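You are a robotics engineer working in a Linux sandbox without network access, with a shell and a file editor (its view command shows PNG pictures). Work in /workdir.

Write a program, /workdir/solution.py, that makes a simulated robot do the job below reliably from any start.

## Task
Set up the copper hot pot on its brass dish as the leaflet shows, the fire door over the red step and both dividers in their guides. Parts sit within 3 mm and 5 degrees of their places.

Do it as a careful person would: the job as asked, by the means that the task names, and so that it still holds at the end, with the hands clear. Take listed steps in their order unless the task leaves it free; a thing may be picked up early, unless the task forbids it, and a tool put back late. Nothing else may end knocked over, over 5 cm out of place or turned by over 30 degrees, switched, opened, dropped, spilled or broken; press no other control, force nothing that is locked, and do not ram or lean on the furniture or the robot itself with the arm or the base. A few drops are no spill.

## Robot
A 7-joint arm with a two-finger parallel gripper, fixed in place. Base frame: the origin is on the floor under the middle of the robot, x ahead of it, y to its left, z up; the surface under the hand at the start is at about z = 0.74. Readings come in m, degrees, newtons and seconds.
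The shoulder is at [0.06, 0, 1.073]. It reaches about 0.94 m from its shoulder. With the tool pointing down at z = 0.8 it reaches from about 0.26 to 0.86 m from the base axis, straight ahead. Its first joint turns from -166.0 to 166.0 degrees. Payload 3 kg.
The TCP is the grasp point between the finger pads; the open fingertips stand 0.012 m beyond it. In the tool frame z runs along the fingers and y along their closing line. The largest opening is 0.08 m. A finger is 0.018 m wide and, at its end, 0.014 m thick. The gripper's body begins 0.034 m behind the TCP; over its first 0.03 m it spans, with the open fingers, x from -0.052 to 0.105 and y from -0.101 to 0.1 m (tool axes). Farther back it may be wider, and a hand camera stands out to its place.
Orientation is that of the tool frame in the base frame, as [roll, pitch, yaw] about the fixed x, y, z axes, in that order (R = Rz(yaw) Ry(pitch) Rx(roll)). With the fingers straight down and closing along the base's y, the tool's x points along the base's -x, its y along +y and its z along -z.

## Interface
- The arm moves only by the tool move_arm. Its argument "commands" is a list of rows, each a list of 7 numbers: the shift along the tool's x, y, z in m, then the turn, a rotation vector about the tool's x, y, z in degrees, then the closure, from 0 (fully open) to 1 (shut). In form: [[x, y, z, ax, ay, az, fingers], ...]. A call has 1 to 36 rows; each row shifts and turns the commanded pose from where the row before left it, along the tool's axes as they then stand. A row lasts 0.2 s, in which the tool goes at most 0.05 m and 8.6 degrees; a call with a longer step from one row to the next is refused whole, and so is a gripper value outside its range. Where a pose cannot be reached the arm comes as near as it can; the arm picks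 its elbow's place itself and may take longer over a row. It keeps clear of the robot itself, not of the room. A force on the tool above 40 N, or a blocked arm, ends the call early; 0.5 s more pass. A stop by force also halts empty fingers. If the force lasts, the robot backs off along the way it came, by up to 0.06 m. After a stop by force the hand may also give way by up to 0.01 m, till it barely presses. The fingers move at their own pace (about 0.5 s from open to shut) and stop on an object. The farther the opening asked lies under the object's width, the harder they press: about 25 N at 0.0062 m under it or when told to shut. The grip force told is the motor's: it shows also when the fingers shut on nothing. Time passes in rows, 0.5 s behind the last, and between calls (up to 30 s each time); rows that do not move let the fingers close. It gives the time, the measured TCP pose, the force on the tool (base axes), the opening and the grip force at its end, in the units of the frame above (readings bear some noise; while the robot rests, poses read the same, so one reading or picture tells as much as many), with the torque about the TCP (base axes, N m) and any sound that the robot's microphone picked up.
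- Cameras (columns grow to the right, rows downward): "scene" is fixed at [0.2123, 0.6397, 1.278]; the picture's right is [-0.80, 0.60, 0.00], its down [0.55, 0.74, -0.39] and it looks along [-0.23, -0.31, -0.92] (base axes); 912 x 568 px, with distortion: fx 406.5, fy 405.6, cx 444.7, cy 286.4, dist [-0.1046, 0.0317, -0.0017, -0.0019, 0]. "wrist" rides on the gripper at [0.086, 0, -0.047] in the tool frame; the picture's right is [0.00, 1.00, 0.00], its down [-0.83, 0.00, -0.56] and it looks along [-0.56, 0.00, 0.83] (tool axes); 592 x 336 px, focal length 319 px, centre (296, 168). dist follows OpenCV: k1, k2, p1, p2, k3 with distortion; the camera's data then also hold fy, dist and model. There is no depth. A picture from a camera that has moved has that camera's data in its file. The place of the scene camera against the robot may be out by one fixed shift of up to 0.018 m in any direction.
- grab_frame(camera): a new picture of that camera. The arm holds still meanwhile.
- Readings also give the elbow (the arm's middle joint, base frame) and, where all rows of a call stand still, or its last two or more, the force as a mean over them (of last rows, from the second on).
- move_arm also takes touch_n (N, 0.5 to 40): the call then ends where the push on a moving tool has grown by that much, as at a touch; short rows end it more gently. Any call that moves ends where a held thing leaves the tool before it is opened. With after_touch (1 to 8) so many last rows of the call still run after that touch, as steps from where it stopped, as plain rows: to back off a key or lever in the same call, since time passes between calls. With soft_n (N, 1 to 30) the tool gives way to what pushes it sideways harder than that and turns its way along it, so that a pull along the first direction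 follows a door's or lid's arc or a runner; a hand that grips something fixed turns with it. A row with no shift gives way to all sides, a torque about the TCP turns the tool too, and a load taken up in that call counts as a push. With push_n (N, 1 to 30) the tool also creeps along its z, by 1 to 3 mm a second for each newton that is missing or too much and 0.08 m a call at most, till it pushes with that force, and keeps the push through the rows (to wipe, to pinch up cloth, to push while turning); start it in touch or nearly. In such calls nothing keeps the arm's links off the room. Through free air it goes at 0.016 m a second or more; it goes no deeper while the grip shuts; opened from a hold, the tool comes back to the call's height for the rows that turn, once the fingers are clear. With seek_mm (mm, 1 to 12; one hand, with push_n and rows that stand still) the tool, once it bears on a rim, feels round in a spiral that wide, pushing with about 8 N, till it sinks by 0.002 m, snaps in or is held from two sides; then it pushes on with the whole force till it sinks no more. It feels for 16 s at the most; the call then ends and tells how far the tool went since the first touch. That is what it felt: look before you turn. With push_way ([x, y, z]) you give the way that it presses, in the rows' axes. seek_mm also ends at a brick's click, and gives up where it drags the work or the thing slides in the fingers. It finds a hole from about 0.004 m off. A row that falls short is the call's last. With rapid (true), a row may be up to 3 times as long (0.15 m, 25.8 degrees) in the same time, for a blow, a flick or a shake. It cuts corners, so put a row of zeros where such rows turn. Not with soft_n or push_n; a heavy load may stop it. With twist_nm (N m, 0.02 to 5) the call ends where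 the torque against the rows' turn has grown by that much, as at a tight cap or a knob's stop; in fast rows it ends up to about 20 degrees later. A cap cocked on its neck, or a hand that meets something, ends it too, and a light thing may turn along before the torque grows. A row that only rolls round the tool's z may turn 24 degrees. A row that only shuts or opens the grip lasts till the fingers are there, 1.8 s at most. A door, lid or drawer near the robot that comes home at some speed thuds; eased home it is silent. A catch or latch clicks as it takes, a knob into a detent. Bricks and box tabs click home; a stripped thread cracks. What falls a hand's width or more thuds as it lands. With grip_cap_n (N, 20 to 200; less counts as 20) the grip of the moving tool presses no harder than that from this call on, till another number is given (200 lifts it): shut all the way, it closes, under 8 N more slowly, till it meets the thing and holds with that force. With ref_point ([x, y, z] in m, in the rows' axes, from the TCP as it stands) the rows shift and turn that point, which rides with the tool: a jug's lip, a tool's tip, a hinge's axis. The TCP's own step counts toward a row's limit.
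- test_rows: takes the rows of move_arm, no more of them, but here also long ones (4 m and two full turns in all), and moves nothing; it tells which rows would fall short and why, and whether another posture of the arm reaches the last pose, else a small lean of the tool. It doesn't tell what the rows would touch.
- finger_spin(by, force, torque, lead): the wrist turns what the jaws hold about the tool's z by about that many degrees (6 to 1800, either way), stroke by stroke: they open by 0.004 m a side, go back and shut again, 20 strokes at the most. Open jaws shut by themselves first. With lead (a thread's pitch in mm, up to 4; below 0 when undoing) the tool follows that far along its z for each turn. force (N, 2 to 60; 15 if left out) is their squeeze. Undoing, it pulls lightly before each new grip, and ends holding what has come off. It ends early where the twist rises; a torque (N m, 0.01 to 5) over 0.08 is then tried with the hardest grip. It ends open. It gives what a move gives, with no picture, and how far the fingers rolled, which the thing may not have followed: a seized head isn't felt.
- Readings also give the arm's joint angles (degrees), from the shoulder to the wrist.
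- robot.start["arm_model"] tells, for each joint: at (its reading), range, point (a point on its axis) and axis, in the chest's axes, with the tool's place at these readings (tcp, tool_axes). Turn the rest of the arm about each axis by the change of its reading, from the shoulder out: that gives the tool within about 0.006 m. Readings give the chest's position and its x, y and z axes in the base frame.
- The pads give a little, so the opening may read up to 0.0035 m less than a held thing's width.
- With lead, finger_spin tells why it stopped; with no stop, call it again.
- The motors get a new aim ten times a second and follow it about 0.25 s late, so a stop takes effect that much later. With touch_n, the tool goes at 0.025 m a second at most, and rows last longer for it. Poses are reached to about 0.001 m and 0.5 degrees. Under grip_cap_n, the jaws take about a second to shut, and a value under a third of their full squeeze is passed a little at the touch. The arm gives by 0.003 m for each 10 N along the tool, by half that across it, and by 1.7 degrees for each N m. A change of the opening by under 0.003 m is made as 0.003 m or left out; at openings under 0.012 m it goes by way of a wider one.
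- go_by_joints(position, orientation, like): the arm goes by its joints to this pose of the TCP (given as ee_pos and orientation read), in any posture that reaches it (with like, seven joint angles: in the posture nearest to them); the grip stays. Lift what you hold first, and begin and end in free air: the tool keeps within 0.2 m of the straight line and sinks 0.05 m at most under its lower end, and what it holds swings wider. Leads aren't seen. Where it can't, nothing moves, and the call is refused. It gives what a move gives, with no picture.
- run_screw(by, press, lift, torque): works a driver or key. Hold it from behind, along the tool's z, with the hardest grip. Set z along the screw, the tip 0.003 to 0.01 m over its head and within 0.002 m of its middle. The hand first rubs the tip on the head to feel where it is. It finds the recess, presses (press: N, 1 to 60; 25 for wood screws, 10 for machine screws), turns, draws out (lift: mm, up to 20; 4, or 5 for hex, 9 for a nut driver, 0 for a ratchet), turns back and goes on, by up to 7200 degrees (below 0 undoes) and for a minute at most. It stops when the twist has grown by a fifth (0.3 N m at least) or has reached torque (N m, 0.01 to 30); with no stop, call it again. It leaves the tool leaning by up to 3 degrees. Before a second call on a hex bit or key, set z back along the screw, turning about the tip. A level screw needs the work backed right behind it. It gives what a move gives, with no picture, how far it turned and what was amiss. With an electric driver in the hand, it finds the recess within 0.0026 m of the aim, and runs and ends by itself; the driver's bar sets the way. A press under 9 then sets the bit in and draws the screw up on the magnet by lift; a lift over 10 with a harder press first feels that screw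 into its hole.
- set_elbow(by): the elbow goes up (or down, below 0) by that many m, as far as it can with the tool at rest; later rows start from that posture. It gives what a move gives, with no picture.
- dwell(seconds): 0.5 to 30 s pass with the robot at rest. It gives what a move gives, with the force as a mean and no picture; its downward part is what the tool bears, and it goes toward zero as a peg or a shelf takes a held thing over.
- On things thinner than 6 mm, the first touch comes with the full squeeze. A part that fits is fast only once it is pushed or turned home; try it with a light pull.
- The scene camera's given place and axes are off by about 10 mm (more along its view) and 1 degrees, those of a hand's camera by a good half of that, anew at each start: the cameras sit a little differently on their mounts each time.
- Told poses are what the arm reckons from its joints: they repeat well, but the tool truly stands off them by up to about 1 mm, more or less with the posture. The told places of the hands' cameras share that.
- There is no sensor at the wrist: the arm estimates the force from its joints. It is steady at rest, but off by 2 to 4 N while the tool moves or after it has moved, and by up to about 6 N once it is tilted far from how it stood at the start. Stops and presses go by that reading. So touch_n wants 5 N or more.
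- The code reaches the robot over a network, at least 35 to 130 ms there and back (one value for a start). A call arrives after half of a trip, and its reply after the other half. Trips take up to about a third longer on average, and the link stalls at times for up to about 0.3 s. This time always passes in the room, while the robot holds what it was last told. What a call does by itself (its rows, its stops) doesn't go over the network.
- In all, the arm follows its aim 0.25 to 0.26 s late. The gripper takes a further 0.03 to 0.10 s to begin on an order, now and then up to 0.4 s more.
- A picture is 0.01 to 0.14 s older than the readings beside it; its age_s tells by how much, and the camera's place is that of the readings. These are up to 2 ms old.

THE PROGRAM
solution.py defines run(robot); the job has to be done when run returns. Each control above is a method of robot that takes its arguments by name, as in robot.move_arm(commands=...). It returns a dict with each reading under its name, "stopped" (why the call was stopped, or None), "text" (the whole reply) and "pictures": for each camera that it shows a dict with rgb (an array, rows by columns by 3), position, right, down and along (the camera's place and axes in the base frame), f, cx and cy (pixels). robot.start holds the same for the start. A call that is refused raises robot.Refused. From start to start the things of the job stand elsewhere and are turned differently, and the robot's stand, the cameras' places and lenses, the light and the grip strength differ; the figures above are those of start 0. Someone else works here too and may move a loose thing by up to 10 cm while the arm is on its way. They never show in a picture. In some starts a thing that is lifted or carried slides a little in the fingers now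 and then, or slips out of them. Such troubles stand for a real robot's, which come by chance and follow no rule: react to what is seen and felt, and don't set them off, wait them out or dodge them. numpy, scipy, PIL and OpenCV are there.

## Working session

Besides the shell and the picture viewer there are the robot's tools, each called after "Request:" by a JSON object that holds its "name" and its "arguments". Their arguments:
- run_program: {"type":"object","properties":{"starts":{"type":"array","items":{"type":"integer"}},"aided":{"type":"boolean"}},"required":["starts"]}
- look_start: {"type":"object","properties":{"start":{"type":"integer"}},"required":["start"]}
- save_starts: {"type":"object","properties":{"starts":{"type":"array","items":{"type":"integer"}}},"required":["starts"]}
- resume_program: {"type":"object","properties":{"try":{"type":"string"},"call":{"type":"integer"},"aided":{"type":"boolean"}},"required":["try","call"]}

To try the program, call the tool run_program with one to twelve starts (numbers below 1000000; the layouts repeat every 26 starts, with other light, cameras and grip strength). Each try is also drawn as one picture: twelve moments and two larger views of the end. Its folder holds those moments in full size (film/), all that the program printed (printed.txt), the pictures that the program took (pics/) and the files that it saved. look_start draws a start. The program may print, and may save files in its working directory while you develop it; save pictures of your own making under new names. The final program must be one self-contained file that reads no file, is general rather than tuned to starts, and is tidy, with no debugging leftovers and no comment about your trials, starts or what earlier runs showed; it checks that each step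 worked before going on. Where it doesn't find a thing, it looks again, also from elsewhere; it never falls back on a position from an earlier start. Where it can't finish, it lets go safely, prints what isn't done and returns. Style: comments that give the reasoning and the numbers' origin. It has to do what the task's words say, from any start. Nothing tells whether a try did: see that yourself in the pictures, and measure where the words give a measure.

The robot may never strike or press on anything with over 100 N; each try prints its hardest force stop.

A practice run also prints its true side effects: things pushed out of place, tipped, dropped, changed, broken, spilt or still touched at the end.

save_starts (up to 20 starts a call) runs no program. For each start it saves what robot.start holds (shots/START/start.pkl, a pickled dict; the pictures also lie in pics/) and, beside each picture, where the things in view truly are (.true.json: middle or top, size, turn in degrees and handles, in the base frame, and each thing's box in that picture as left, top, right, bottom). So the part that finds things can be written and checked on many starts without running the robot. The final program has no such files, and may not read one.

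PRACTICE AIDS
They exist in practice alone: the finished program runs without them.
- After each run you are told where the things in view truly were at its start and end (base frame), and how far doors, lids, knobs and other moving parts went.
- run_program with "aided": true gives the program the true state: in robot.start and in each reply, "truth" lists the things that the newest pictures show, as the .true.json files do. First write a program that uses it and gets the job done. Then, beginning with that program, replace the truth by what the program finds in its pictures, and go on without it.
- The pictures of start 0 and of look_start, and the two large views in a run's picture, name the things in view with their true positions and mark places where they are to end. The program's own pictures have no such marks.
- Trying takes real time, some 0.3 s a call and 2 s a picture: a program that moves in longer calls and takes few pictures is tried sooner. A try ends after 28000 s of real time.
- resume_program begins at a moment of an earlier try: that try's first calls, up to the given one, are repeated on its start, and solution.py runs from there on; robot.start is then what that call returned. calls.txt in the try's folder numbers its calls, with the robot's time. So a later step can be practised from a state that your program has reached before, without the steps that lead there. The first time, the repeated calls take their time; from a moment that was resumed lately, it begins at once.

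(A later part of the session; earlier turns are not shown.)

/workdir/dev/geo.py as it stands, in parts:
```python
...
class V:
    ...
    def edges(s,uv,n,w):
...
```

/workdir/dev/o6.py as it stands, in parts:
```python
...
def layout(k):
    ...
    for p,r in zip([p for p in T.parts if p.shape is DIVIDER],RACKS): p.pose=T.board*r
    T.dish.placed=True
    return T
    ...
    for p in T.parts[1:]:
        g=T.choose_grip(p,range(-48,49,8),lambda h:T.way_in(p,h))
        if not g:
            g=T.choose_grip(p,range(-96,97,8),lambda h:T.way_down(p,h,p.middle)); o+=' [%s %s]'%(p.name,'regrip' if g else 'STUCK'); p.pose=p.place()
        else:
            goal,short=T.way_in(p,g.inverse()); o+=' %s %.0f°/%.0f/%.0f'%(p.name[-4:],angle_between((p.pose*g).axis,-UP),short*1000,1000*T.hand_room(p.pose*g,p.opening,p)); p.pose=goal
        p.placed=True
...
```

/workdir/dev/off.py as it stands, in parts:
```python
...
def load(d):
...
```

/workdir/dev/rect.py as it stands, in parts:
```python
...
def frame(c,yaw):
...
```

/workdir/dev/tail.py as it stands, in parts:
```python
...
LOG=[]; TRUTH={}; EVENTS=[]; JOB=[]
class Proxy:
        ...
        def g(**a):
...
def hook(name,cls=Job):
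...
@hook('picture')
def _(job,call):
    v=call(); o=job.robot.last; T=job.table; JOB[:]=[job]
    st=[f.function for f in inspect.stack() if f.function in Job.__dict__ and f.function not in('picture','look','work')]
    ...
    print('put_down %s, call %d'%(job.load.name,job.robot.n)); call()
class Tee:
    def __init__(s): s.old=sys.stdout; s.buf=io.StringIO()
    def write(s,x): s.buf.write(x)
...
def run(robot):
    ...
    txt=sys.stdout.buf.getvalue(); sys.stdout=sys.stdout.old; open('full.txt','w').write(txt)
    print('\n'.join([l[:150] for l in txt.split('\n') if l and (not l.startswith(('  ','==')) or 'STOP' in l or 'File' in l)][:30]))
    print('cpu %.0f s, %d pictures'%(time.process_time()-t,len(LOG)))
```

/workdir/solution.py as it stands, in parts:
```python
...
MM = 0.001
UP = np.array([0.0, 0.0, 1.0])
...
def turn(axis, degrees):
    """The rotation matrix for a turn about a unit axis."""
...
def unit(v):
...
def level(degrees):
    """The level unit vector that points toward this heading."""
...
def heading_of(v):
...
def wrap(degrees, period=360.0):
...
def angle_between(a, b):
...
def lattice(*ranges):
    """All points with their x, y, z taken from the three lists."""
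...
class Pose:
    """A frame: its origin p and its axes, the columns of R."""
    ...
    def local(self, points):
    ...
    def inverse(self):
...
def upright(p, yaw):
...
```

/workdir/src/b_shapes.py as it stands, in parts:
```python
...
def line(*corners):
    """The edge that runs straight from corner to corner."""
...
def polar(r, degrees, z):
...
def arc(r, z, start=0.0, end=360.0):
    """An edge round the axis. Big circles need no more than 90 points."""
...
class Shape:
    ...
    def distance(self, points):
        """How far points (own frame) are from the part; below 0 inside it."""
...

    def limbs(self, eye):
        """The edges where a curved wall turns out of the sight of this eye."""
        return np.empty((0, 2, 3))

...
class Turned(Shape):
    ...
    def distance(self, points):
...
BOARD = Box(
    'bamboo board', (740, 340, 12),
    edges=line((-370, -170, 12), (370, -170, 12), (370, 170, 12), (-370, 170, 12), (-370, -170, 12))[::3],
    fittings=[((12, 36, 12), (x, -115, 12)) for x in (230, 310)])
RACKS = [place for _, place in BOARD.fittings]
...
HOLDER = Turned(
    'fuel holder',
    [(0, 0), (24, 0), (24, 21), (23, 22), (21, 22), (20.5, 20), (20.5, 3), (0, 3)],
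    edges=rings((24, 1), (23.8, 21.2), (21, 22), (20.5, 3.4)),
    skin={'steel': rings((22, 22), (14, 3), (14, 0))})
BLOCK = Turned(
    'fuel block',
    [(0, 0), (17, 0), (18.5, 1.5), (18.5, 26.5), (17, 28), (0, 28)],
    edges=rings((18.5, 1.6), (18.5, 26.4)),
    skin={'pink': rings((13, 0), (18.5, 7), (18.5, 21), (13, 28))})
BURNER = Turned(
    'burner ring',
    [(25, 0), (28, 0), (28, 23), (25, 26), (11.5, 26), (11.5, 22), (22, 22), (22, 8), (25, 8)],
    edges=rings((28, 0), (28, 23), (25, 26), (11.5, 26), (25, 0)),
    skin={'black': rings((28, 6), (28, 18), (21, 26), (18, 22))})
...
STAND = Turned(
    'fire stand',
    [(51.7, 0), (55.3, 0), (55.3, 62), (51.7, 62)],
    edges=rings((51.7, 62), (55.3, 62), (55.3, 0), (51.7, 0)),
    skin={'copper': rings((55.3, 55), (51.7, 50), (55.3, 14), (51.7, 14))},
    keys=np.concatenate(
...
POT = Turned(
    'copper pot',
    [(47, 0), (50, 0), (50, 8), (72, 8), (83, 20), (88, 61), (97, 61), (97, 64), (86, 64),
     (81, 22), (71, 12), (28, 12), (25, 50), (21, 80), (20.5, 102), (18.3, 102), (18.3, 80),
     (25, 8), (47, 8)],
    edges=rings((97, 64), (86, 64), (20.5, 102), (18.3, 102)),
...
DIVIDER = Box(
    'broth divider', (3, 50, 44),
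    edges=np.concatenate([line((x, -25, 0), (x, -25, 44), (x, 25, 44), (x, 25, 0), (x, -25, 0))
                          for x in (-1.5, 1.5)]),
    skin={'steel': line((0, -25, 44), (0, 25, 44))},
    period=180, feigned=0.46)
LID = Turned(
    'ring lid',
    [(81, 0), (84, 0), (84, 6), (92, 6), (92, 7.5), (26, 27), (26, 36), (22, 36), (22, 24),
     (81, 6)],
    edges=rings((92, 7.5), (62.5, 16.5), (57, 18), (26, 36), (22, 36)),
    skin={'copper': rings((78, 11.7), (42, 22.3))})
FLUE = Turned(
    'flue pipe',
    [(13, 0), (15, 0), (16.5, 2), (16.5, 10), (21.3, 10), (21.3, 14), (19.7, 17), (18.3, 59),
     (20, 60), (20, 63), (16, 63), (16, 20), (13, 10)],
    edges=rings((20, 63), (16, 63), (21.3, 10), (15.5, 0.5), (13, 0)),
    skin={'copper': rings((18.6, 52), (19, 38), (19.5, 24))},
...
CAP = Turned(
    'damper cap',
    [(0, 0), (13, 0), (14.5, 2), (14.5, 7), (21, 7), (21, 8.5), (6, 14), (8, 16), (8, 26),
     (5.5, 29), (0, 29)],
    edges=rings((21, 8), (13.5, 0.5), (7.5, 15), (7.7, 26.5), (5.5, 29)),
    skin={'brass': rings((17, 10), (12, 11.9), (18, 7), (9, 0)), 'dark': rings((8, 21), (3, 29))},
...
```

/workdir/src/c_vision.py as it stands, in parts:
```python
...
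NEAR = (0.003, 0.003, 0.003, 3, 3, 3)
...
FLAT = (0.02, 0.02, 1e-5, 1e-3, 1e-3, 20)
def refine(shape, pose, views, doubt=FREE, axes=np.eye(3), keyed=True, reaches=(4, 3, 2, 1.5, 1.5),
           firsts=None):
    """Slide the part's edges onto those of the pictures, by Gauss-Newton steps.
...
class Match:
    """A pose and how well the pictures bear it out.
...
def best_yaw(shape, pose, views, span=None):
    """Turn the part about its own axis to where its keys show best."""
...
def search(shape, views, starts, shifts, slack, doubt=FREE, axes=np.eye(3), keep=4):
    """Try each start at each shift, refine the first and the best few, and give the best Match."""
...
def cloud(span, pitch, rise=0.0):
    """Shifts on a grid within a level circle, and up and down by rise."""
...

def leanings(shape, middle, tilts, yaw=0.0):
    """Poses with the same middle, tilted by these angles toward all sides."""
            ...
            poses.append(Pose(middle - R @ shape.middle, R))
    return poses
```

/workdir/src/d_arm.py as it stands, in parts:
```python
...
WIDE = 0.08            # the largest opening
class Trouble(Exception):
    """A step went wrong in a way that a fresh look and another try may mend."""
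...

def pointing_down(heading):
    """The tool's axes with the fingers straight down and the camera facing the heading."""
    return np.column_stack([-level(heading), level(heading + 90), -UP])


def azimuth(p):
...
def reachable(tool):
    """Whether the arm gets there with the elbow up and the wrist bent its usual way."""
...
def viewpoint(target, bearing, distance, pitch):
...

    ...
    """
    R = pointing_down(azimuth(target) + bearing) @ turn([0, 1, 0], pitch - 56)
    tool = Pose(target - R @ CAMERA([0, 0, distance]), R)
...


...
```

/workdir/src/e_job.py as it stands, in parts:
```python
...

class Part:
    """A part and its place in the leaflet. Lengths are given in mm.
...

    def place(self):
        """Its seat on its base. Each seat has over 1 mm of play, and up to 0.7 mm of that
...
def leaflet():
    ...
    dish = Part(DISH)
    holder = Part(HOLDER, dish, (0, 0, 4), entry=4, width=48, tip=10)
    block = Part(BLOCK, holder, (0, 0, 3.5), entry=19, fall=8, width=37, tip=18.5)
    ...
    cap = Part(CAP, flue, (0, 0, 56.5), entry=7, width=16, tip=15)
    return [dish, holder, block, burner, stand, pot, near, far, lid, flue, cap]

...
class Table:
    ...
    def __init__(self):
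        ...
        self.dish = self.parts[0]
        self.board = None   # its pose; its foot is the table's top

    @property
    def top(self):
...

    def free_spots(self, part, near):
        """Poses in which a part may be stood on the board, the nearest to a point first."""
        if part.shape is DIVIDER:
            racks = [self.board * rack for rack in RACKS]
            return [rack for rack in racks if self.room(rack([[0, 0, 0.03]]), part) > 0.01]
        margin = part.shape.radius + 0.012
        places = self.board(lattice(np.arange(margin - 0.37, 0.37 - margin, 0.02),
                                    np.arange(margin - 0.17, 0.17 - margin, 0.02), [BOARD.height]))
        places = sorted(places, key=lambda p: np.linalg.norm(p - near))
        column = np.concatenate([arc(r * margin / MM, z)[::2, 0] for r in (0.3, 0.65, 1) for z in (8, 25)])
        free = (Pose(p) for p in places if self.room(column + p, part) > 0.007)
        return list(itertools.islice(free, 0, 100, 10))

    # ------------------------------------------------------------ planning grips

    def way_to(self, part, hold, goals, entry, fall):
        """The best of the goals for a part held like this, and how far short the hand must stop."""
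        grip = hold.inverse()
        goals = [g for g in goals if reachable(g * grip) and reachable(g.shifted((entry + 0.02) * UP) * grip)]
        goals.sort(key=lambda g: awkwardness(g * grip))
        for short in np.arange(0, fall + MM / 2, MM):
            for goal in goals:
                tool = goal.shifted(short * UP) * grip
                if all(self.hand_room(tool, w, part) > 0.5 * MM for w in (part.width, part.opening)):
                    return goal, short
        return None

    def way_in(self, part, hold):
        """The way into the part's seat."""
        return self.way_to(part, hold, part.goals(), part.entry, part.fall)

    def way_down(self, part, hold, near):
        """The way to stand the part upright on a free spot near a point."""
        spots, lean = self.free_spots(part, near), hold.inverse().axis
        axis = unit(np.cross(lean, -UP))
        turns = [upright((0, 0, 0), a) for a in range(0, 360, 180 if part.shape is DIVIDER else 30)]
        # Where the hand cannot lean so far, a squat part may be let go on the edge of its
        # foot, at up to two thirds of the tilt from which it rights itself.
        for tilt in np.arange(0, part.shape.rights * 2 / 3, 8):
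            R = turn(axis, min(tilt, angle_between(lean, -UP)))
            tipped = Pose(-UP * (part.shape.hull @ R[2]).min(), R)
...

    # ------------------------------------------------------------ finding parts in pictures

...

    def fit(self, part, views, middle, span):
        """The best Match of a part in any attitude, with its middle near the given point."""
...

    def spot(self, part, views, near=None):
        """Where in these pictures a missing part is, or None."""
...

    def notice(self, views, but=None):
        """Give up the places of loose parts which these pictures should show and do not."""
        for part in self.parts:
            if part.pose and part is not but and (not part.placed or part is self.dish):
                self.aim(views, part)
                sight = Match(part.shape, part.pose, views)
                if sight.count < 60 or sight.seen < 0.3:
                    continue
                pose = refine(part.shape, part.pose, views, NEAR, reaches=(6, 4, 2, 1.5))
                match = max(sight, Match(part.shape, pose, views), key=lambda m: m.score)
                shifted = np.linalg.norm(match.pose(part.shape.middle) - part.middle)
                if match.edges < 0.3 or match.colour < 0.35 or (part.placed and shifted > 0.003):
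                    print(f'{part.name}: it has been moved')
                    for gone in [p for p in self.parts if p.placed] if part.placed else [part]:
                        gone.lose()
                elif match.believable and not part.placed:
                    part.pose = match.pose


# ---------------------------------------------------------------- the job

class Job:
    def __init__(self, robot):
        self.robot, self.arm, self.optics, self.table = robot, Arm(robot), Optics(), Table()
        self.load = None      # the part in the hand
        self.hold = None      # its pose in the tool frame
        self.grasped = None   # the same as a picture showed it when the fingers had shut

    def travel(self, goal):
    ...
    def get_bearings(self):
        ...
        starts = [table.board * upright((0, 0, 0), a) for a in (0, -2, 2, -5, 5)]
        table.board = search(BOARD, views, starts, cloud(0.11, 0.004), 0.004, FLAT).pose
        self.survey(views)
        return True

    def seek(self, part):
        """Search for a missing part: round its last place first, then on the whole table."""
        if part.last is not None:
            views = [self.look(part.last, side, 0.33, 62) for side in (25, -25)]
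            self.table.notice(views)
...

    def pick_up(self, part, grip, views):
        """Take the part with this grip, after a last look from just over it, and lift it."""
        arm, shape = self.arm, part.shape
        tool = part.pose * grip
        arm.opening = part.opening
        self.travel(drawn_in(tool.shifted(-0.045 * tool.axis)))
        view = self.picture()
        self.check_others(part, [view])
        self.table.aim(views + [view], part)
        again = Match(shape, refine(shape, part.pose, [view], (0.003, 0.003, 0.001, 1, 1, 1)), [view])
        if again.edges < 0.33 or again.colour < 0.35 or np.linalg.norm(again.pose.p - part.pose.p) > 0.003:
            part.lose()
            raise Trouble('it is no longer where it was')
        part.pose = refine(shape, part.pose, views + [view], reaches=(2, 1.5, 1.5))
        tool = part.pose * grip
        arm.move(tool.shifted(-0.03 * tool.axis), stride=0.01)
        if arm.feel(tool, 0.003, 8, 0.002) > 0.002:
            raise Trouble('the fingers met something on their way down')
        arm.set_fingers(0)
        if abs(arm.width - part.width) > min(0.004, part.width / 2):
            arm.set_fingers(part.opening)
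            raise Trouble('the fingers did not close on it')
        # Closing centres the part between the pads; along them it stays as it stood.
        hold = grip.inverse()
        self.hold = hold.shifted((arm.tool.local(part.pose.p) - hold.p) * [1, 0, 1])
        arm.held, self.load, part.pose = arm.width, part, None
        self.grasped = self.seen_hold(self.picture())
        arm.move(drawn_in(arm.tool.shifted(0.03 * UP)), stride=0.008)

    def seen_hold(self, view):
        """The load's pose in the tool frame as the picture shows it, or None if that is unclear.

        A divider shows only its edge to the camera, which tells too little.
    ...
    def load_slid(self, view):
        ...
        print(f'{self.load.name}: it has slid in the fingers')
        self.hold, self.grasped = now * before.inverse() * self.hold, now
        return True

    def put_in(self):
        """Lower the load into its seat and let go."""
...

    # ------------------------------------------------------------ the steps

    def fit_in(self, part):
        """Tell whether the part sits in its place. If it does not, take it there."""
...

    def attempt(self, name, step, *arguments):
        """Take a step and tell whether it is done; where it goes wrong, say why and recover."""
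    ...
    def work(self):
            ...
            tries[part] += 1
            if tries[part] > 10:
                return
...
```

View /tmp/a.png

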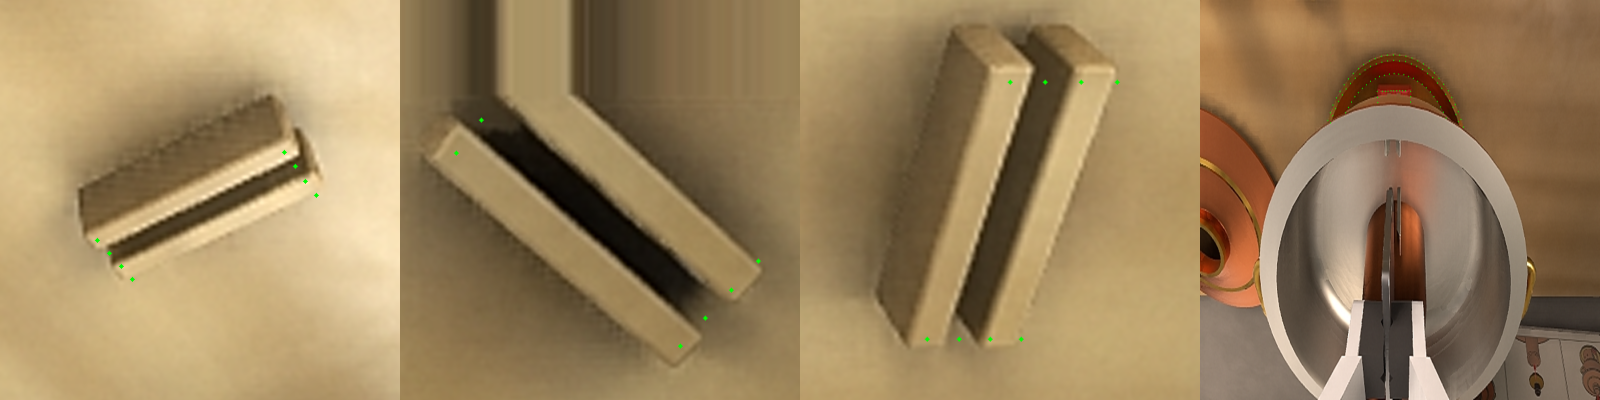

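```bash
cd /workdir && ls -l --time-style=full-iso runs/017_start150/{solution.py,full.txt,film.png} runs/017_start133/{solution.py,full.txt,film.png} | awk '{print $6,$7,$9}'; python3 - <<'E'
f='/workdir/src/e_job.py'
s=open(f).read()
def sub(a,b):
    global s
    assert s.count(a)==1,(a,s.count(a)); s=s.replace(a,b)
def block(a,b,new):
    global s
    i=s.index(a); j=s.index(b,i); s=s[:i]+new+s[j:]
block('class Part:','    def place(self):','''class Grip:
    """A way to hold a part: the tool's pose in the part's frame, and the part's width there."""

    def __init__(self, tool, width):
        self.tool, self.width = tool, width
        # The fingers go round a thin wall with 5 mm a side, round other things with 9 mm.
        self.opening = min(width + (0.018 if width > 0.01 else 0.011), WIDE)


class Part:
    """A part and its place in the leaflet. Lengths are given in mm.

    base, seat: the part that it goes on, and where its foot then is in that part's frame.
    entry: how far over its seat it may first touch. fall: how far it may drop into its seat
    where the hand cannot go all the way. width, tip: its width where it is held, and how
    near to its foot the fingertips come. waist: the height and width at which it can be
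    held from any side, should it have fallen over.
    """

    def __init__(self, shape, base=None, seat=(0, 0, 0), entry=0, fall=0, width=0, tip=0, waist=()):
        self.shape, self.name, self.base = shape, shape.name, base
        self.seat, self.waist = Pose(np.array(seat) * MM), np.array(waist) * MM
        self.entry, self.fall, self.width, self.tip = entry * MM, fall * MM, width * MM, tip * MM
        self.pose = None      # where it is, as far as is known
        self.last = None      # where its middle was when it last went missing
        self.misses = []      # places that a close look found empty
        self.searches = 0
        self.placed = False

    @property
    def middle(self):
        return self.pose(self.shape.middle)

    def lose(self):
        self.last, self.pose, self.placed = self.middle, None, False

    def headings(self):
        """The camera's headings round a round part, beginning with a level closing line."""
        return heading_of(self.pose.R[2]) + np.arange(0, 360, 15)

    def grips(self):
        """The grips from above, with which it can be put in."""
        if self.shape is STAND:
            # Too wide for the jaws: pinch its wall, 30 degrees or more away from the notches.
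            holds = [(polar(0.0535, a, 0), a + side) for a in range(0, 360, 15)
                     if abs(wrap(a, 180)) >= 30 for side in (-90, 90)]
        elif self.shape is DIVIDER:
            holds = [((0, y, 0), a) for a in (90, 270) for y in (0, -0.008, 0.008, -0.015, 0.015)]
        else:
            holds = [((0, 0, 0), a) for a in self.headings()]
        return [Grip(Pose(at + UP * (self.tip + finger_depth(lean)), pointing_down(heading, lean)), self.width)
                for at, heading in holds for lean in range(-48, 49, 8)]

    def rescue_grips(self):
        """The grips round its waist, with which it can be turned up again."""
        if not len(self.waist):
            return []
        height, width = self.waist
        if self.shape is DIVIDER:
            # By its edges, from one face, with the fingers' corners 0.5 mm short of the other.
            axes = [(pointing_down(a, lean), lean) for a in (0, 180) for lean in range(-70, 71, 5) if abs(lean) > 30]
            return [Grip(Pose([-np.sign(R[0, 2]) * (finger_depth(90 - lean) - MM), 0, height], R), width)
                    for R, lean in axes]
        axes = [pointing_down(a, lean) for a in self.headings() for lean in range(-160, 161, 8)]
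        return [Grip(Pose(height * UP - back * R[:, 2], R), width) for R in axes for back in (0, 0.004, 0.008)]

''')
block('    holder = Part(HOLDER','    return [dish, holder','''    holder = Part(HOLDER, dish, (0, 0, 4), entry=4, width=48, tip=10, waist=(11, 48))
    block = Part(BLOCK, holder, (0, 0, 3.5), entry=19, fall=8, width=37, tip=18.5, waist=(14, 37))
    burner = Part(BURNER, holder, (0, 0, 14), entry=17, width=56, tip=10, waist=(12, 56))
    stand = Part(STAND, dish, (0, 0, 4), entry=13, width=4, tip=43)
    pot = Part(POT, stand, (0, 0, 54), entry=8, width=42, tip=81)
    near, far = (Part(DIVIDER, pot, (0, y, 12), entry=38, fall=22, width=3, tip=36, waist=(32, 50))
                 for y in (-54, 54))
    lid = Part(LID, pot, (0, 0, 58), entry=44, width=52, tip=28)
    flue = Part(FLUE, pot, (0, 0, 92), entry=10, width=38, tip=37, waist=(34, 39))
    cap = Part(CAP, flue, (0, 0, 56.5), entry=7, width=16, tip=15, waist=(8, 42))
''')
sub('''        self.board = None   # its pose; its foot is the table's top
''','''        self.board = None   # its pose; its foot is the table's top
        self.racks = []     # the poses of dividers in the racks
''')
block('    def free_spots(','    # ------------------------------------------------------------ finding parts','''    def free_spots(self, part, near):
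        """Poses in which a part may be stood on the board, the nearest to a point first."""
        if part.shape is DIVIDER:
            return [rack for rack in self.racks if self.room(rack([[0, 0, 0.03]]), part) > 0.01]
        margin = part.shape.span + 0.012
        places = self.board(lattice(np.arange(margin - 0.37, 0.37 - margin, 0.02),
                                    np.arange(margin - 0.17, 0.17 - margin, 0.02), [BOARD.height]))
        places = sorted(places, key=lambda p: np.linalg.norm(p - near))
        column = np.concatenate([arc(r * margin / MM, z)[::2, 0] for r in (0.3, 0.65, 1) for z in (8, 25)])
        free = (Pose(p) for p in places if self.room(column + p, part) > 0.007)
        return list(itertools.islice(free, 0, 100, 10))

    # ------------------------------------------------------------ planning grips

    def way_to(self, part, grip, goals, entry, fall):
        """The best of the goals for a part held like this, and how far short the hand must stop."""
        goals = [g for g in goals if reachable(g * grip.tool) and reachable(g.shifted((entry + 0.02) * UP) * grip.tool)]
        goals.sort(key=lambda g: awkwardness(g * grip.tool))
        for short in np.arange(0, fall + MM / 2, MM):
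            for goal in goals:
                tool = goal.shifted(short * UP) * grip.tool
                if all(self.hand_room(tool, w, part) > 0.5 * MM for w in (grip.width, grip.opening)):
                    return goal, short
        return None

    def way_in(self, part, grip):
        """The way into the part's seat."""
        return self.way_to(part, grip, part.goals(), part.entry, part.fall)

    def way_down(self, part, grip, spots):
        """The way to stand the part on one of the spots; held by its foot, it goes on its side."""
        shape, lean = part.shape, angle_between(grip.tool.axis, -UP)
        axis = unit(np.cross(grip.tool.axis, -UP))
        turns = [upright((0, 0, 0), a) for a in range(0, 360, 180 if shape is DIVIDER else 30)]
        # Where the hand cannot lean so far, a squat part may be let go on the edge of its
        # foot, at up to two thirds of the tilt from which it rights itself.
        for tilt in [90] if lean > 115 else np.arange(0, min(shape.rights * 2 / 3, lean + 1), 6):
            R = turn(axis, tilt)
            tipped = Pose(-UP * (shape.hull @ R[2]).min(), R)
            if lean - tilt < 66 and (tipped * grip.tool)(hand_points(grip.opening))[:, 2].min() > 0.5 * MM:
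                for spot in spots:
                    way = self.way_to(part, grip, [spot * about * tipped for about in turns], 0.014, 0)
                    if way:
                        return way
        return None

    def choose_grip(self, part, grips, onward):
        """The handiest of the grips that has room round the part and a way onward, or None."""
        def usable(grip):
            tool, points = part.pose * grip.tool, hand_points(grip.opening)
            return (angle_between(tool.axis, -UP) < 60 and abs(tool.R[2, 1]) < 0.4 and reachable(tool)
                    and part.shape.distance(grip.tool(points[points[:, 2] < -0.03])).min() > 0.002)

        def cost_of(grip):
            off_middle = abs(grip.tool.p[1]) / 0.008 if part.shape is DIVIDER else 0
            return awkwardness(part.pose * grip.tool) + angle_between(grip.tool.axis, -UP) / 6 + off_middle

        least, best = np.inf, None
        for grip in sorted(filter(usable, grips), key=cost_of):
            cost, tool = cost_of(grip), part.pose * grip.tool
            if cost >= least:
                break
            room = min(self.hand_room(tool.shifted(-back * tool.axis), grip.opening, part)
                       for back in (0, 0.02, 0.045))
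            # Places are known to about 1.5 mm. So 3 mm of room cost as much as a lean of
            # 14 degrees or a fall of 12 mm into the seat, and 8 mm cost nothing.
            cost += max(8 - room / MM, 0) ** 2 / 6
            way = room > 0 and cost < least and onward(grip)
            if way:
                # Letting go of a tilted part is a risk too.
                cost += way[1] / 0.003 + (way[0].tilt / 4 if way[0].tilt < 80 else 0)
                least, best = (cost, grip) if cost < least else (least, best)
        return best

''')
block('    def fit(self, part','    def spot(self','''    def attitudes(self, part):
        """The ways in which a part may be turned; one that has gone missing may lie anyhow."""
        shape, fallen = part.shape, part.last is not None
        if shape is DIVIDER:
            flat = [R @ turn(UP, a) @ turn([0, 1, 0], 90) for R in leanings([0, 18]) for a in range(0, 180, 15)]
            return [self.board.R] + flat * fallen
        if shape.radius > 0.05:
            return leanings([0, 6, 12] + [20, 30] * fallen)
        # Lying on its brim and its knob, the cap has its axis at 126 degrees.
        return leanings([0, 14, 28, 90] + [44, 60, 75, 108, 126, 146, 166, 180] * fallen)

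    def fit(self, part, views, middle, span):
        """The best Match of a part with its middle near this point. A part whose pose is
        unknown is taken to rest at the height of its foot, whatever its attitude."""
        shape = part.shape
        self.aim(views, part)
        starts = [Pose(middle - R @ shape.middle, R) for R in self.attitudes(part)]
        if not part.pose:
            foot = middle[2] - shape.height / 2
            starts = [pose.shifted(UP * (foot - pose(shape.hull)[:, 2].min())) for pose in starts]
        match = search(shape, views, starts, cloud(span, 0.003, 0.009), 0.003, keep=4 + len(starts) // 40)
        if part.pose:
            expected = search(shape, views, [part.pose], cloud(5 * MM, MM, MM), MM, NEAR)
            match = max(match, expected, key=lambda m: m.score)
        if shape.keys is not None:
            match = Match(shape, refine(shape, best_yaw(shape, match.pose, views), views), views)
        # These look the same from both ends. One that lies has toppled off the board, top outward.
        if shape in (BLOCK, DIVIDER) and match.pose.axis @ (UP + 0.2 * unit(middle - self.board.p)) < 0:
            match.pose = shape.overturned(match.pose)
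        return match

''')
block('    def notice(self','''

# ---------------------------------------------------------------- the job''','''    def notice(self, views, but=None):
        """Give up the places of loose parts which these pictures should show and do not.

        The dish counts as loose till the first part sits on it.
        """
        loose = [p for p in self.parts if not p.placed] + [self.dish] * (not self.parts[1].placed)
        for part in loose:
            if not part.pose or part is but:
                continue
            self.aim(views, part)
            sight = Match(part.shape, part.pose, views)
            if sight.count < 60 or sight.seen < 0.3:
                continue
            pose = refine(part.shape, part.pose, views, NEAR, reaches=(6, 4, 2, 1.5))
            match = max(sight, Match(part.shape, pose, views), key=lambda m: m.score)
            shifted = np.linalg.norm(match.pose(part.shape.middle) - part.middle)
            # Bright metal mirrors its neighbours, so a wrong colour counts only with weak edges.
            if match.edges < (0.55 if match.colour < 0.35 else 0.3) or (part.placed and shifted > 0.004):
                print(f'{part.name}: it has been moved')
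                part.lose()
            elif match.believable and not part.placed:
                part.pose = match.pose
''')
sub('''        self.hold = None      # its pose in the tool frame
        self.grasped = None   # the same as a picture showed it when the fingers had shut
''','''        self.grip = None      # how it is held
        self.grasped = None   # its pose in the tool frame, as seen when the fingers had shut

    @property
    def hold(self):
        """The load's pose in the tool frame."""
        return self.grip.tool.inverse()
''')
sub('''cloud(0.11, 0.004), 0.004, FLAT).pose
''','''cloud(0.11, 0.004), 0.004, FLAT).pose
        table.racks = [table.board * rack for rack in RACKS]
''')
sub('''        """Search for a missing part: round its last place first, then on the whole table."""
''','''        """Search for a missing part: round its last place first, then on the whole table."""
        part.searches += 1
''')
sub('''                part.pose = match.pose
                return views
''','''                part.pose = match.pose
                if part.shape is DIVIDER:
                    self.table.settle(part)
                return views
''')
sub('''    def notice(self, views''','''    def settle(self, divider):
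        """A divider that lies rests on what is under it; one in a rack shows where the slot is."""
        if divider.pose.tilt > 60:
            divider.pose = divider.pose.shifted(-UP * self.room(divider.pose(DIVIDER.hull), divider))
        self.racks = [Pose([*divider.pose.p[:2], rack.p[2]], rack.R)
                      if np.linalg.norm(divider.middle - rack(DIVIDER.middle)) < 0.004 else rack for rack in self.racks]

    def notice(self, views''')
block('    def pick_up(self','    def seen_hold','''    def pick_up(self, part, grip, views):
        """Take the part with this grip, after a last look from just over it, and lift it."""
        arm, shape = self.arm, part.shape
        tool = part.pose * grip.tool
        arm.opening = grip.opening
        self.travel(drawn_in(tool.shifted(-0.045 * tool.axis)))
        view = self.picture()
        self.check_others(part, [view])
        self.table.aim(views + [view], part)
        again = Match(shape, refine(shape, part.pose, [view], (0.003, 0.003, 0.001, 1, 1, 1)), [view])
        if again.edges < (0.5 if again.colour < 0.35 else 0.3) or np.linalg.norm(again.pose.p - part.pose.p) > 0.003:
            part.lose()
            raise Trouble('it is no longer where it was')
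        part.pose = refine(shape, part.pose, views + [view], reaches=(2, 1.5, 1.5))
        if shape is DIVIDER:
            self.table.settle(part)
        tool = part.pose * grip.tool
        arm.move(tool.shifted(-0.03 * tool.axis), stride=0.01)
        if arm.feel(tool, 0.003, 8, 0.003) > 0.003:
            raise Trouble('the fingers met something on their way down')
        arm.set_fingers(0)
        if abs(arm.width - grip.width) > min(0.004, grip.width / 2):
            arm.set_fingers(grip.opening)
            raise Trouble('the fingers did not close on it')
        # Closing centres the part between the pads; along them it stays as it stood.
        hold = grip.tool.inverse()
        hold = hold.shifted((arm.tool.local(part.pose.p) - hold.p) * [1, 0, 1])
        arm.held, self.load, self.grip, part.pose = arm.width, part, Grip(hold.inverse(), grip.width), None
        self.grasped = self.seen_hold(self.picture())
        arm.move(drawn_in(arm.tool.shifted(0.03 * UP)), stride=0.008)

''')
sub("self.hold, self.grasped = now * before.inverse() * self.hold, now","self.grip.tool, self.grasped = (now * before.inverse() * self.hold).inverse(), now")
block('    def put_in(self','    # ------------------------------------------------------------ the steps','''    def lower(self, goal, entry, short=0.0):
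        """Lower the load by touch to a pose in a seat or slot, or so far short of it, and let go.

        Where it meets a rim on its way, it is tried again 1.5 mm to each side.
        """
        arm, tool = self.arm, goal * self.grip.tool
        for aside in [np.zeros(3)] + [1.5 * MM * level(goal.yaw + a) for a in (0, 180, 90, 270)]:
            over = tool.shifted(aside + (entry + 0.004) * UP)
            arm.move(over, stride=0.008)
            arm.feel(tool.shifted(aside + (short or -0.003) * UP), MM, 6, 0.003 if short else 0.005)
            if arm.tool.p[2] - tool.p[2] < short + 0.003:
                self.let_go(goal)
                return
            arm.move(over, stride=0.008)
        raise Trouble('it does not go in')

    def put_in(self):
        """Take the load to its seat."""
        part = self.load
        for _ in range(3):
            way = self.table.way_in(part, self.grip)
            if not way:
                raise Trouble('held as it is, it cannot be put in')
            goal, short = way
            self.travel(goal.shifted((part.entry + 0.02) * UP) * self.grip.tool)
            view = self.picture()
            if not self.load_slid(view):
                break
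        self.check_others(part, [view])
        self.lower(goal, part.entry, short)

    def put_down(self, spots):
        """Stand the load on one of these free spots and let go."""
        way = self.table.way_down(self.load, self.grip, spots)
        if not way:
            raise Trouble('there is no room to put it down')
        goal = way[0]
        tool = goal * self.grip.tool
        self.travel(tool.shifted(0.03 * UP))
        if self.load.shape is DIVIDER:
            self.lower(goal, 0.014)   # a rack is 13 mm high
        else:
            self.arm.move(tool.shifted(0.015 * UP), stride=0.008)
            self.arm.feel(tool.shifted(-0.002 * UP), MM, 6, 0.004)
            self.let_go(goal)

    def let_go(self, pose):
        """Open round the load, which then rests at this pose, and back away from it."""
        self.arm.set_fingers(self.grip.opening)
        part, self.load = self.load, None
        # What is let go on the edge of its foot falls back on it.
        part.pose = upright(pose.p * [1, 1, 0] + self.table.top * UP, pose.yaw) if 5 < pose.tilt < 50 else pose
        self.arm.back_off()

''')
block('    def fit_in(self','    def attempt(self','''    def set_aside(self, part, views, spots):
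        """Stand a part on one of these spots, and tell whether a grip for that was found."""
        for _ in range(2 if part.shape in (BLOCK, DIVIDER) else 1):
            grip = self.table.choose_grip(part, part.grips() + part.rescue_grips(),
                                          lambda grip: self.table.way_down(part, grip, spots))
            if grip:
                self.pick_up(part, grip, views)
                self.put_down(spots)
                return True
            if part.shape in (BLOCK, DIVIDER):
                part.pose = part.shape.overturned(part.pose)   # either end will do for the top
        return False

    def make_room(self, part):
        """Put the nearest loose neighbour of a part 0.15 m farther away."""
        table = self.table
        others = [p for p in table.parts if p.pose and not p.placed and p is not part and p.shape is not DIVIDER]
        for other in sorted(others, key=lambda p: p.shape.distance(p.pose.local(part.middle)))[:2]:
            away = other.middle + 0.15 * unit(other.middle - part.middle)
            if self.set_aside(other, self.locate(other), table.free_spots(other, away)):
                return
        raise Trouble('there is no room to take hold of it')

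    def fit_in(self, part):
        """See whether the part sits in its place. If it does not, bring it there or nearer to that."""
        table = self.table
        for other in table.parts:
            if not other.pose and other is not part and other.searches < 2:
                self.seek(other)
        views = self.locate(part)
        self.check_others(part, views)
        if part.seated():
            part.placed = True
            return
        grip = table.choose_grip(part, part.grips(), lambda grip: table.way_in(part, grip))
        if grip:
            self.pick_up(part, grip, views)
            self.put_in()
        # No one grip serves at both ends, so it is first stood up where there is room.
        elif not self.set_aside(part, views, table.free_spots(part, part.middle)):
            self.make_room(part)

    def recover(self):
        """After trouble: get the hand empty and up out of the way."""
        arm = self.arm
        if arm.held:
            with contextlib.suppress(Trouble):
                self.put_down(self.table.free_spots(self.load, arm.tool.p))
        if arm.held:
            # With no better place for it, lower it where it is till it rests on something.
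            with contextlib.suppress(Trouble):
                arm.feel(Pose([*arm.tool.p[:2], self.table.top], arm.tool.R), 0.003, 6, 0.002)
                arm.set_fingers(self.grip.opening)
        if self.load:
            self.load.last = np.array([*(arm.tool * self.hold)(self.load.shape.middle)[:2], self.table.top])
            self.load = None
        with contextlib.suppress(Trouble):
            arm.back_off()
            arm.untangle()

''')
sub("            if tries[part] > 10:","            if tries[part] > 12 or part.searches > 4:")
open(f,'w').write(s)

f='/workdir/src/c_vision.py'; s=open(f).read()
block('def leanings(','\n\n\n' if s[s.index('def leanings('):].count('\n\n\n') else '    return poses\n','@@')
s=s[:s.index('@@')]+'''def leanings(tilts):
    """The rotations that tilt by these angles toward all sides."""
    sides = {tilt: 1 if tilt in (0, 180) else 8 if min(tilt, 180 - tilt) < 20 else 16 for tilt in tilts}
    return [turn(level(a), tilt) for tilt in tilts for a in np.arange(sides[tilt]) * 360 / sides[tilt]]


'''
open(f,'w').write(s)

f='/workdir/src/b_shapes.py'; s=open(f).read()
sub('''    def limbs(self, eye):
        """The edges where''','''    def overturned(self, pose):
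        """The pose with the same middle and the other end up."""
        return pose * Pose(self.height * UP, turn([1, 0, 0], 180))

    def limbs(self, eye):
        """The edges where''')
sub("fittings=[((12, 36, 12), (x, -115, 12))","fittings=[((13, 37, 13), (x, -115, 12))")
open(f,'w').write(s)

f='/workdir/src/d_arm.py'; s=open(f).read()
sub('''def pointing_down(heading):
    """The tool's axes with the fingers straight down and the camera facing the heading."""
    return np.column_stack([-level(heading), level(heading + 90), -UP])
''','''def pointing_down(heading, lean=0):
    """The tool's axes with the camera facing the heading and the fingers straight down,
    or leaning from there about their closing line."""
    return np.column_stack([-level(heading), level(heading + 90), -UP]) @ turn([0, 1, 0], lean)


def finger_depth(lean):
    """How far under the TCP leaning fingers reach: their tips stand 12 mm beyond it, and
    their corners 9 mm beside it."""
    return np.abs(level(lean)) @ [0.012, 0.009, 0]
''')
sub("pointing_down(azimuth(target) + bearing) @ turn([0, 1, 0], pitch - 56)","pointing_down(azimuth(target) + bearing, pitch - 56)")
open(f,'w').write(s)

f='/workdir/dev/tail.py'; s=open(f).read()
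sub("def _(job,call):\n    print('put_down","def _(job,call,spots):\n    print('put_down")
sub("class Tee:","""@hook('make_room')
def _(job,call,part):
    print('make_room %s, call %d pic %d'%(part.name,job.robot.n,len(LOG))); call()
@hook('pick_up')
def _(job,call,part,grip,views):
    t=part.pose*grip.tool; print('   grip width %.0f part lean %.0f world lean %.0f room %.1f'%(grip.width*1000,angle_between(grip.tool.axis,-UP),angle_between(t.axis,-UP),1000*job.table.hand_room(t,grip.opening,part))); call()
#DROPS
class Tee:""")
sub("if l and (not l.startswith(('  ','=='))","if l and (not l.startswith(('  ','==','survey'))")
open(f,'w').write(s)
f='/workdir/dev/o6.py'; s=open(f).read()
s=s.replace("T.choose_grip(p,range(-48,49,8),","T.choose_grip(p,p.grips(),").replace("g=T.choose_grip(p,range(-96,97,8),lambda h:T.way_down(p,h,p.middle))","sp=T.free_spots(p,p.middle); g=T.choose_grip(p,p.grips()+p.rescue_grips(),lambda h:T.way_down(p,h,sp))").replace("g.inverse()","g").replace("p.pose*g","p.pose*g.tool").replace("p.opening","g.opening").replace("    T.dish.placed=True","    T.dish.placed=True; T.racks=[T.board*r for r in RACKS]")
open(f,'w').write(s)
E
dev/build.sh; (python3 dev/o6.py 0 > /tmp/o0.txt 2>&1 &  python3 dev/o6.py 1 > /tmp/o1.txt 2>&1; wait); cat /tmp/o0.txt /tmp/o1.txt | sort -n | grep -E "^ ?(3|7|13|18) |regrip|STUCK|Error|File" | cut -c1-200
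```

```text
1970-01-01 00:00:00.000000000 runs/017_start133/film.png
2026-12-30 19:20:56.435973172 runs/017_start133/full.txt
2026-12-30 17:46:56.061050225 runs/017_start133/solution.py
1970-01-01 00:00:00.000000000 runs/017_start150/film.png
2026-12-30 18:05:52.394403333 runs/017_start150/full.txt
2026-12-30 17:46:56.557753050 runs/017_start150/solution.py
1701 solution.py
 3 lder 2°/0/9 lock 0°/1/20 ring 0°/0/10 tand 11°/0/36  pot 0°/0/81 ider 0°/0/5 ider 0°/0/22  lid 17°/0/10 pipe 0°/0/24  cap 9°/0/10 2s
 7 lder 26°/0/8 lock 29°/1/14 ring 2°/0/8 tand 1°/0/27  pot 0°/0/80 ider 0°/0/2 ider 0°/0/20  lid 9°/0/27 pipe 0°/0/23  cap 10°/0/9 2s
10 lder 1°/0/9 [fuel block regrip] ring 1°/0/9 tand 11°/0/47  pot 0°/0/80 ider 0°/0/20 ider 0°/0/23  lid 1°/0/27 pipe 0°/0/34  cap 9°/0/11 2s
13 lder 1°/0/5 lock 0°/1/17 ring 0°/0/10 tand 0°/0/25  pot 0°/0/80 ider 8°/11/4 ider 0°/0/19  lid 40°/0/12 pipe 0°/0/24  cap 0°/0/15 2s
18 lder 1°/0/8 lock 29°/1/15 ring 1°/0/10 tand 0°/0/35  pot 0°/0/80 ider 0°/0/5 ider 16°/2/23  lid 32°/0/27 pipe 0°/0/24  cap 1°/0/14 2s
```

```bash
cd /workdir && ls && ls dev src runs && wc -l src/*.py && cat dev/build.sh && cat dev/tail.py
```

```text
__pycache__
dev
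pics
runs
shots
solution.py
src
start0
dev:
base.py
build.sh
cache
cal0.py
col.py
crop.py
geo.py
lg.py
m.py
mont.py
o1.py
o1b.py
o2.py
o3.py
o4.py
o5.py
o6.py
off.py
rect.py
rz.py
side.py
src_v1
t1.py
tail.py
tail_full.py
tail_survey.py
vt.py

runs:
002_start1
004_start22
005_start25
006_start25
007_start20
008_start20
009_start13
010_start20
011_start26
011_start27
011_start28
011_start29
011_start30
011_start31
011_start32
011_start33
011_start34
011_start35
011_start36
011_start37
012_start38
012_start40
012_start41
012_start42
012_start43
012_start44
012_start45
012_start47
012_start48
012_start49
012_start50
012_start51
013_start39
013_start46
014_start62
014_start65
014_start70
015_start62
015_start70
015_start72
015_start98
016_start107
016_start124
017_start133
017_start150

src:
0_doc.py
a_geometry.py
b_shapes.py
c_vision.py
d_arm.py
e_job.py
    9 src/0_doc.py
   95 src/a_geometry.py
  232 src/b_shapes.py
  333 src/c_vision.py
  212 src/d_arm.py
  719 src/e_job.py
 1600 total
#!/bin/bash
cd /workdir; cat src/[0a-z]_*.py > solution.py
if [ "$1" != final ]; then cat dev/tail.py >> solution.py; fi
python3 -m py_compile solution.py && wc -l solution.py


# ======== practice harness (not part of the final program) ========
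import pickle, time, traceback, inspect, sys, io
np.set_printoptions(precision=1, suppress=True, linewidth=200)
LOG=[]; TRUTH={}; EVENTS=[]; JOB=[]
class Proxy:
    def __init__(s,r): s.r=r; s.start=r.start; s.Refused=r.Refused; s.t=0; s.n=0
    def __getattr__(s,k):
        f=getattr(s.r,k)
        def g(**a):
            o=f(**a); s.n+=1
            s.t=o.get('time',s.t)
            if k=='move_arm':
                EVENTS.append((s.n,s.t,o['ee_pos'],o['grip_width'],o['stopped'],o['contact_force'],o['joint angles'],len(a['commands']),inspect.stack()[3].function,o['text'][-200:]))
                if o['stopped'] and 'as much as was asked' not in o['stopped']: print('   [call %d t=%.0f] STOP %s at %s'%(s.n,s.t,o['stopped'][:70],o['ee_pos']))
            if k=='grab_frame':
                s.last=o
            return o
        return g
def _truth(name,near):
    c=[t for t in LOG[-1]['truth'] if t['name']==name]
    return min(c,key=lambda t:np.linalg.norm(np.array(t['centre'])-near)) if c else None
def cmp(tag,shape,pose,m=None):
    if pose is None: print('  ',tag,shape.name,'NONE'); return
    mid=pose(shape.middle); t=_truth(shape.name,mid)
    o='   %-8s %-13s'%(tag,shape.name)
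    o+=' err %s tilt %.1f/%d'%((mid-t['centre'])*1000,pose.tilt,t['tilt']) if t else ' at %s tilt %.1f'%(mid*1000,pose.tilt)
    if shape.period: o+=' yaw %.1f/%s'%(pose.yaw,t and t['yaw'])
    if m: o+=' e%.2f c%.2f s%.2f'%(m.edges,m.colour,m.seen)
    print(o)
def hook(name,cls=Job):
    def deco(fn):
        old=getattr(cls,name)
        setattr(cls,name,lambda self,*a,**k: fn(self,lambda: old(self,*a,**k),*a,**k))
    return deco
@hook('picture')
def _(job,call):
    v=call(); o=job.robot.last; T=job.table; JOB[:]=[job]
    st=[f.function for f in inspect.stack() if f.function in Job.__dict__ and f.function not in('picture','look','work')]
    LOG.append(dict(name=st[0] if st else '',part=getattr(job,'now',''),pic=o['pictures']['wrist'],w=job.arm.width,truth=o.get('truth',[]),slip=(job.optics.slip.p,job.optics.slip.R),wood=job.optics.wood,call=job.robot.n,
        parts=[(p.name,p.pose and (p.pose.p,p.pose.R),p.placed) for p in T.parts],load=job.load and (job.load.name,job.hold.p,job.hold.R),board=T.board and (T.board.p,T.board.R)))
    return v
@hook('calibrate')
def _(job,call):
    call(); cmp('calib',DISH,job.table.dish.pose); print('   slip',job.optics.slip.p*1000,Rotation.from_matrix(job.optics.slip.R).as_rotvec(degrees=True),'wood',np.round(job.optics.wood,2).tolist())
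@hook('survey')
def _(job,call,views):
    call(); T=job.table; miss=[p.name for p in T.parts if not p.pose]
    print('   survey pic %d board'%len(LOG),T.board.p*1000,round(T.board.yaw,1))
    if miss: print('survey misses',miss)
    for p in T.parts:
        if p.pose and not p.placed: cmp('survey',p.shape,p.pose)
@hook('fit_in')
def _(job,call,part):
    job.now=part.name; print('== %s  call %d pic %d t=%.0f'%(part.name,job.robot.n,len(LOG),job.robot.t)); return call()
@hook('locate')
def _(job,call,part):
    v=call(); cmp('locate',part.shape,part.pose,(job.table.aim(v,part),Match(part.shape,part.pose,v))[1])
    if part.base:
        off=part.place().local(part.middle)-part.shape.middle
        if np.linalg.norm(off)<.02: print('   off place' if part.seated() else 'NOT SEATED '+part.name,off*1000,'tilt %.1f'%part.pose.tilt,'rel dish',job.table.dish.pose.local(part.pose.p)*1000)
    return v
@hook('seek')
def _(job,call,part):
    print('seek %s, call %d pic %d'%(part.name,job.robot.n,len(LOG))); call(); cmp('seek',part.shape,part.pose)
@hook('seen_hold')
def _(job,call,view):
    h=call(); print('   seen hold',h and ((h.p-job.hold.p)*1000,round(angle_between(h.axis,job.hold.axis),1))); return h
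@hook('feel',Arm)
def _(arm,call,goal,*a):
    s=call(); who=inspect.stack()[2].function
    print('   feel %s: short %.1f lean %.0f bearing %.0f'%(who,s*1000,angle_between(arm.tool.axis,-UP),split(arm.tool)[1]),arm.reading['contact_force']); return s
@hook('way_in',Table)
def _(T,call,*a):
    w=call()
    if w and inspect.stack()[2].function=='put_in': print('   fall %.0f'%(w[1]*1000))
    return w
@hook('put_down')
def _(job,call,spots):
    print('put_down %s, call %d'%(job.load.name,job.robot.n)); call()
@hook('make_room')
def _(job,call,part):
    print('make_room %s, call %d pic %d'%(part.name,job.robot.n,len(LOG))); call()
@hook('pick_up')
def _(job,call,part,grip,views):
    t=part.pose*grip.tool; print('   grip width %.0f part lean %.0f world lean %.0f room %.1f'%(grip.width*1000,angle_between(grip.tool.axis,-UP),angle_between(t.axis,-UP),1000*job.table.hand_room(t,grip.opening,part))); call()
#DROPS
class Tee:
    def __init__(s): s.old=sys.stdout; s.buf=io.StringIO()
    def write(s,x): s.buf.write(x)
    def flush(s): pass
_run=run
def run(robot):
    t=time.process_time(); p=Proxy(robot); sys.stdout=Tee()
    try: _run(p)
    except Exception: print(traceback.format_exc())
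    pickle.dump(LOG,open('log.pkl','wb')); pickle.dump(EVENTS,open('events.pkl','wb'))
    txt=sys.stdout.buf.getvalue(); sys.stdout=sys.stdout.old; open('full.txt','w').write(txt)
    print('\n'.join([l[:150] for l in txt.split('\n') if l and (not l.startswith(('  ','==','survey')) or 'STOP' in l or 'File' in l)][:30]))
    print('cpu %.0f s, %d pictures'%(time.process_time()-t,len(LOG)))
```

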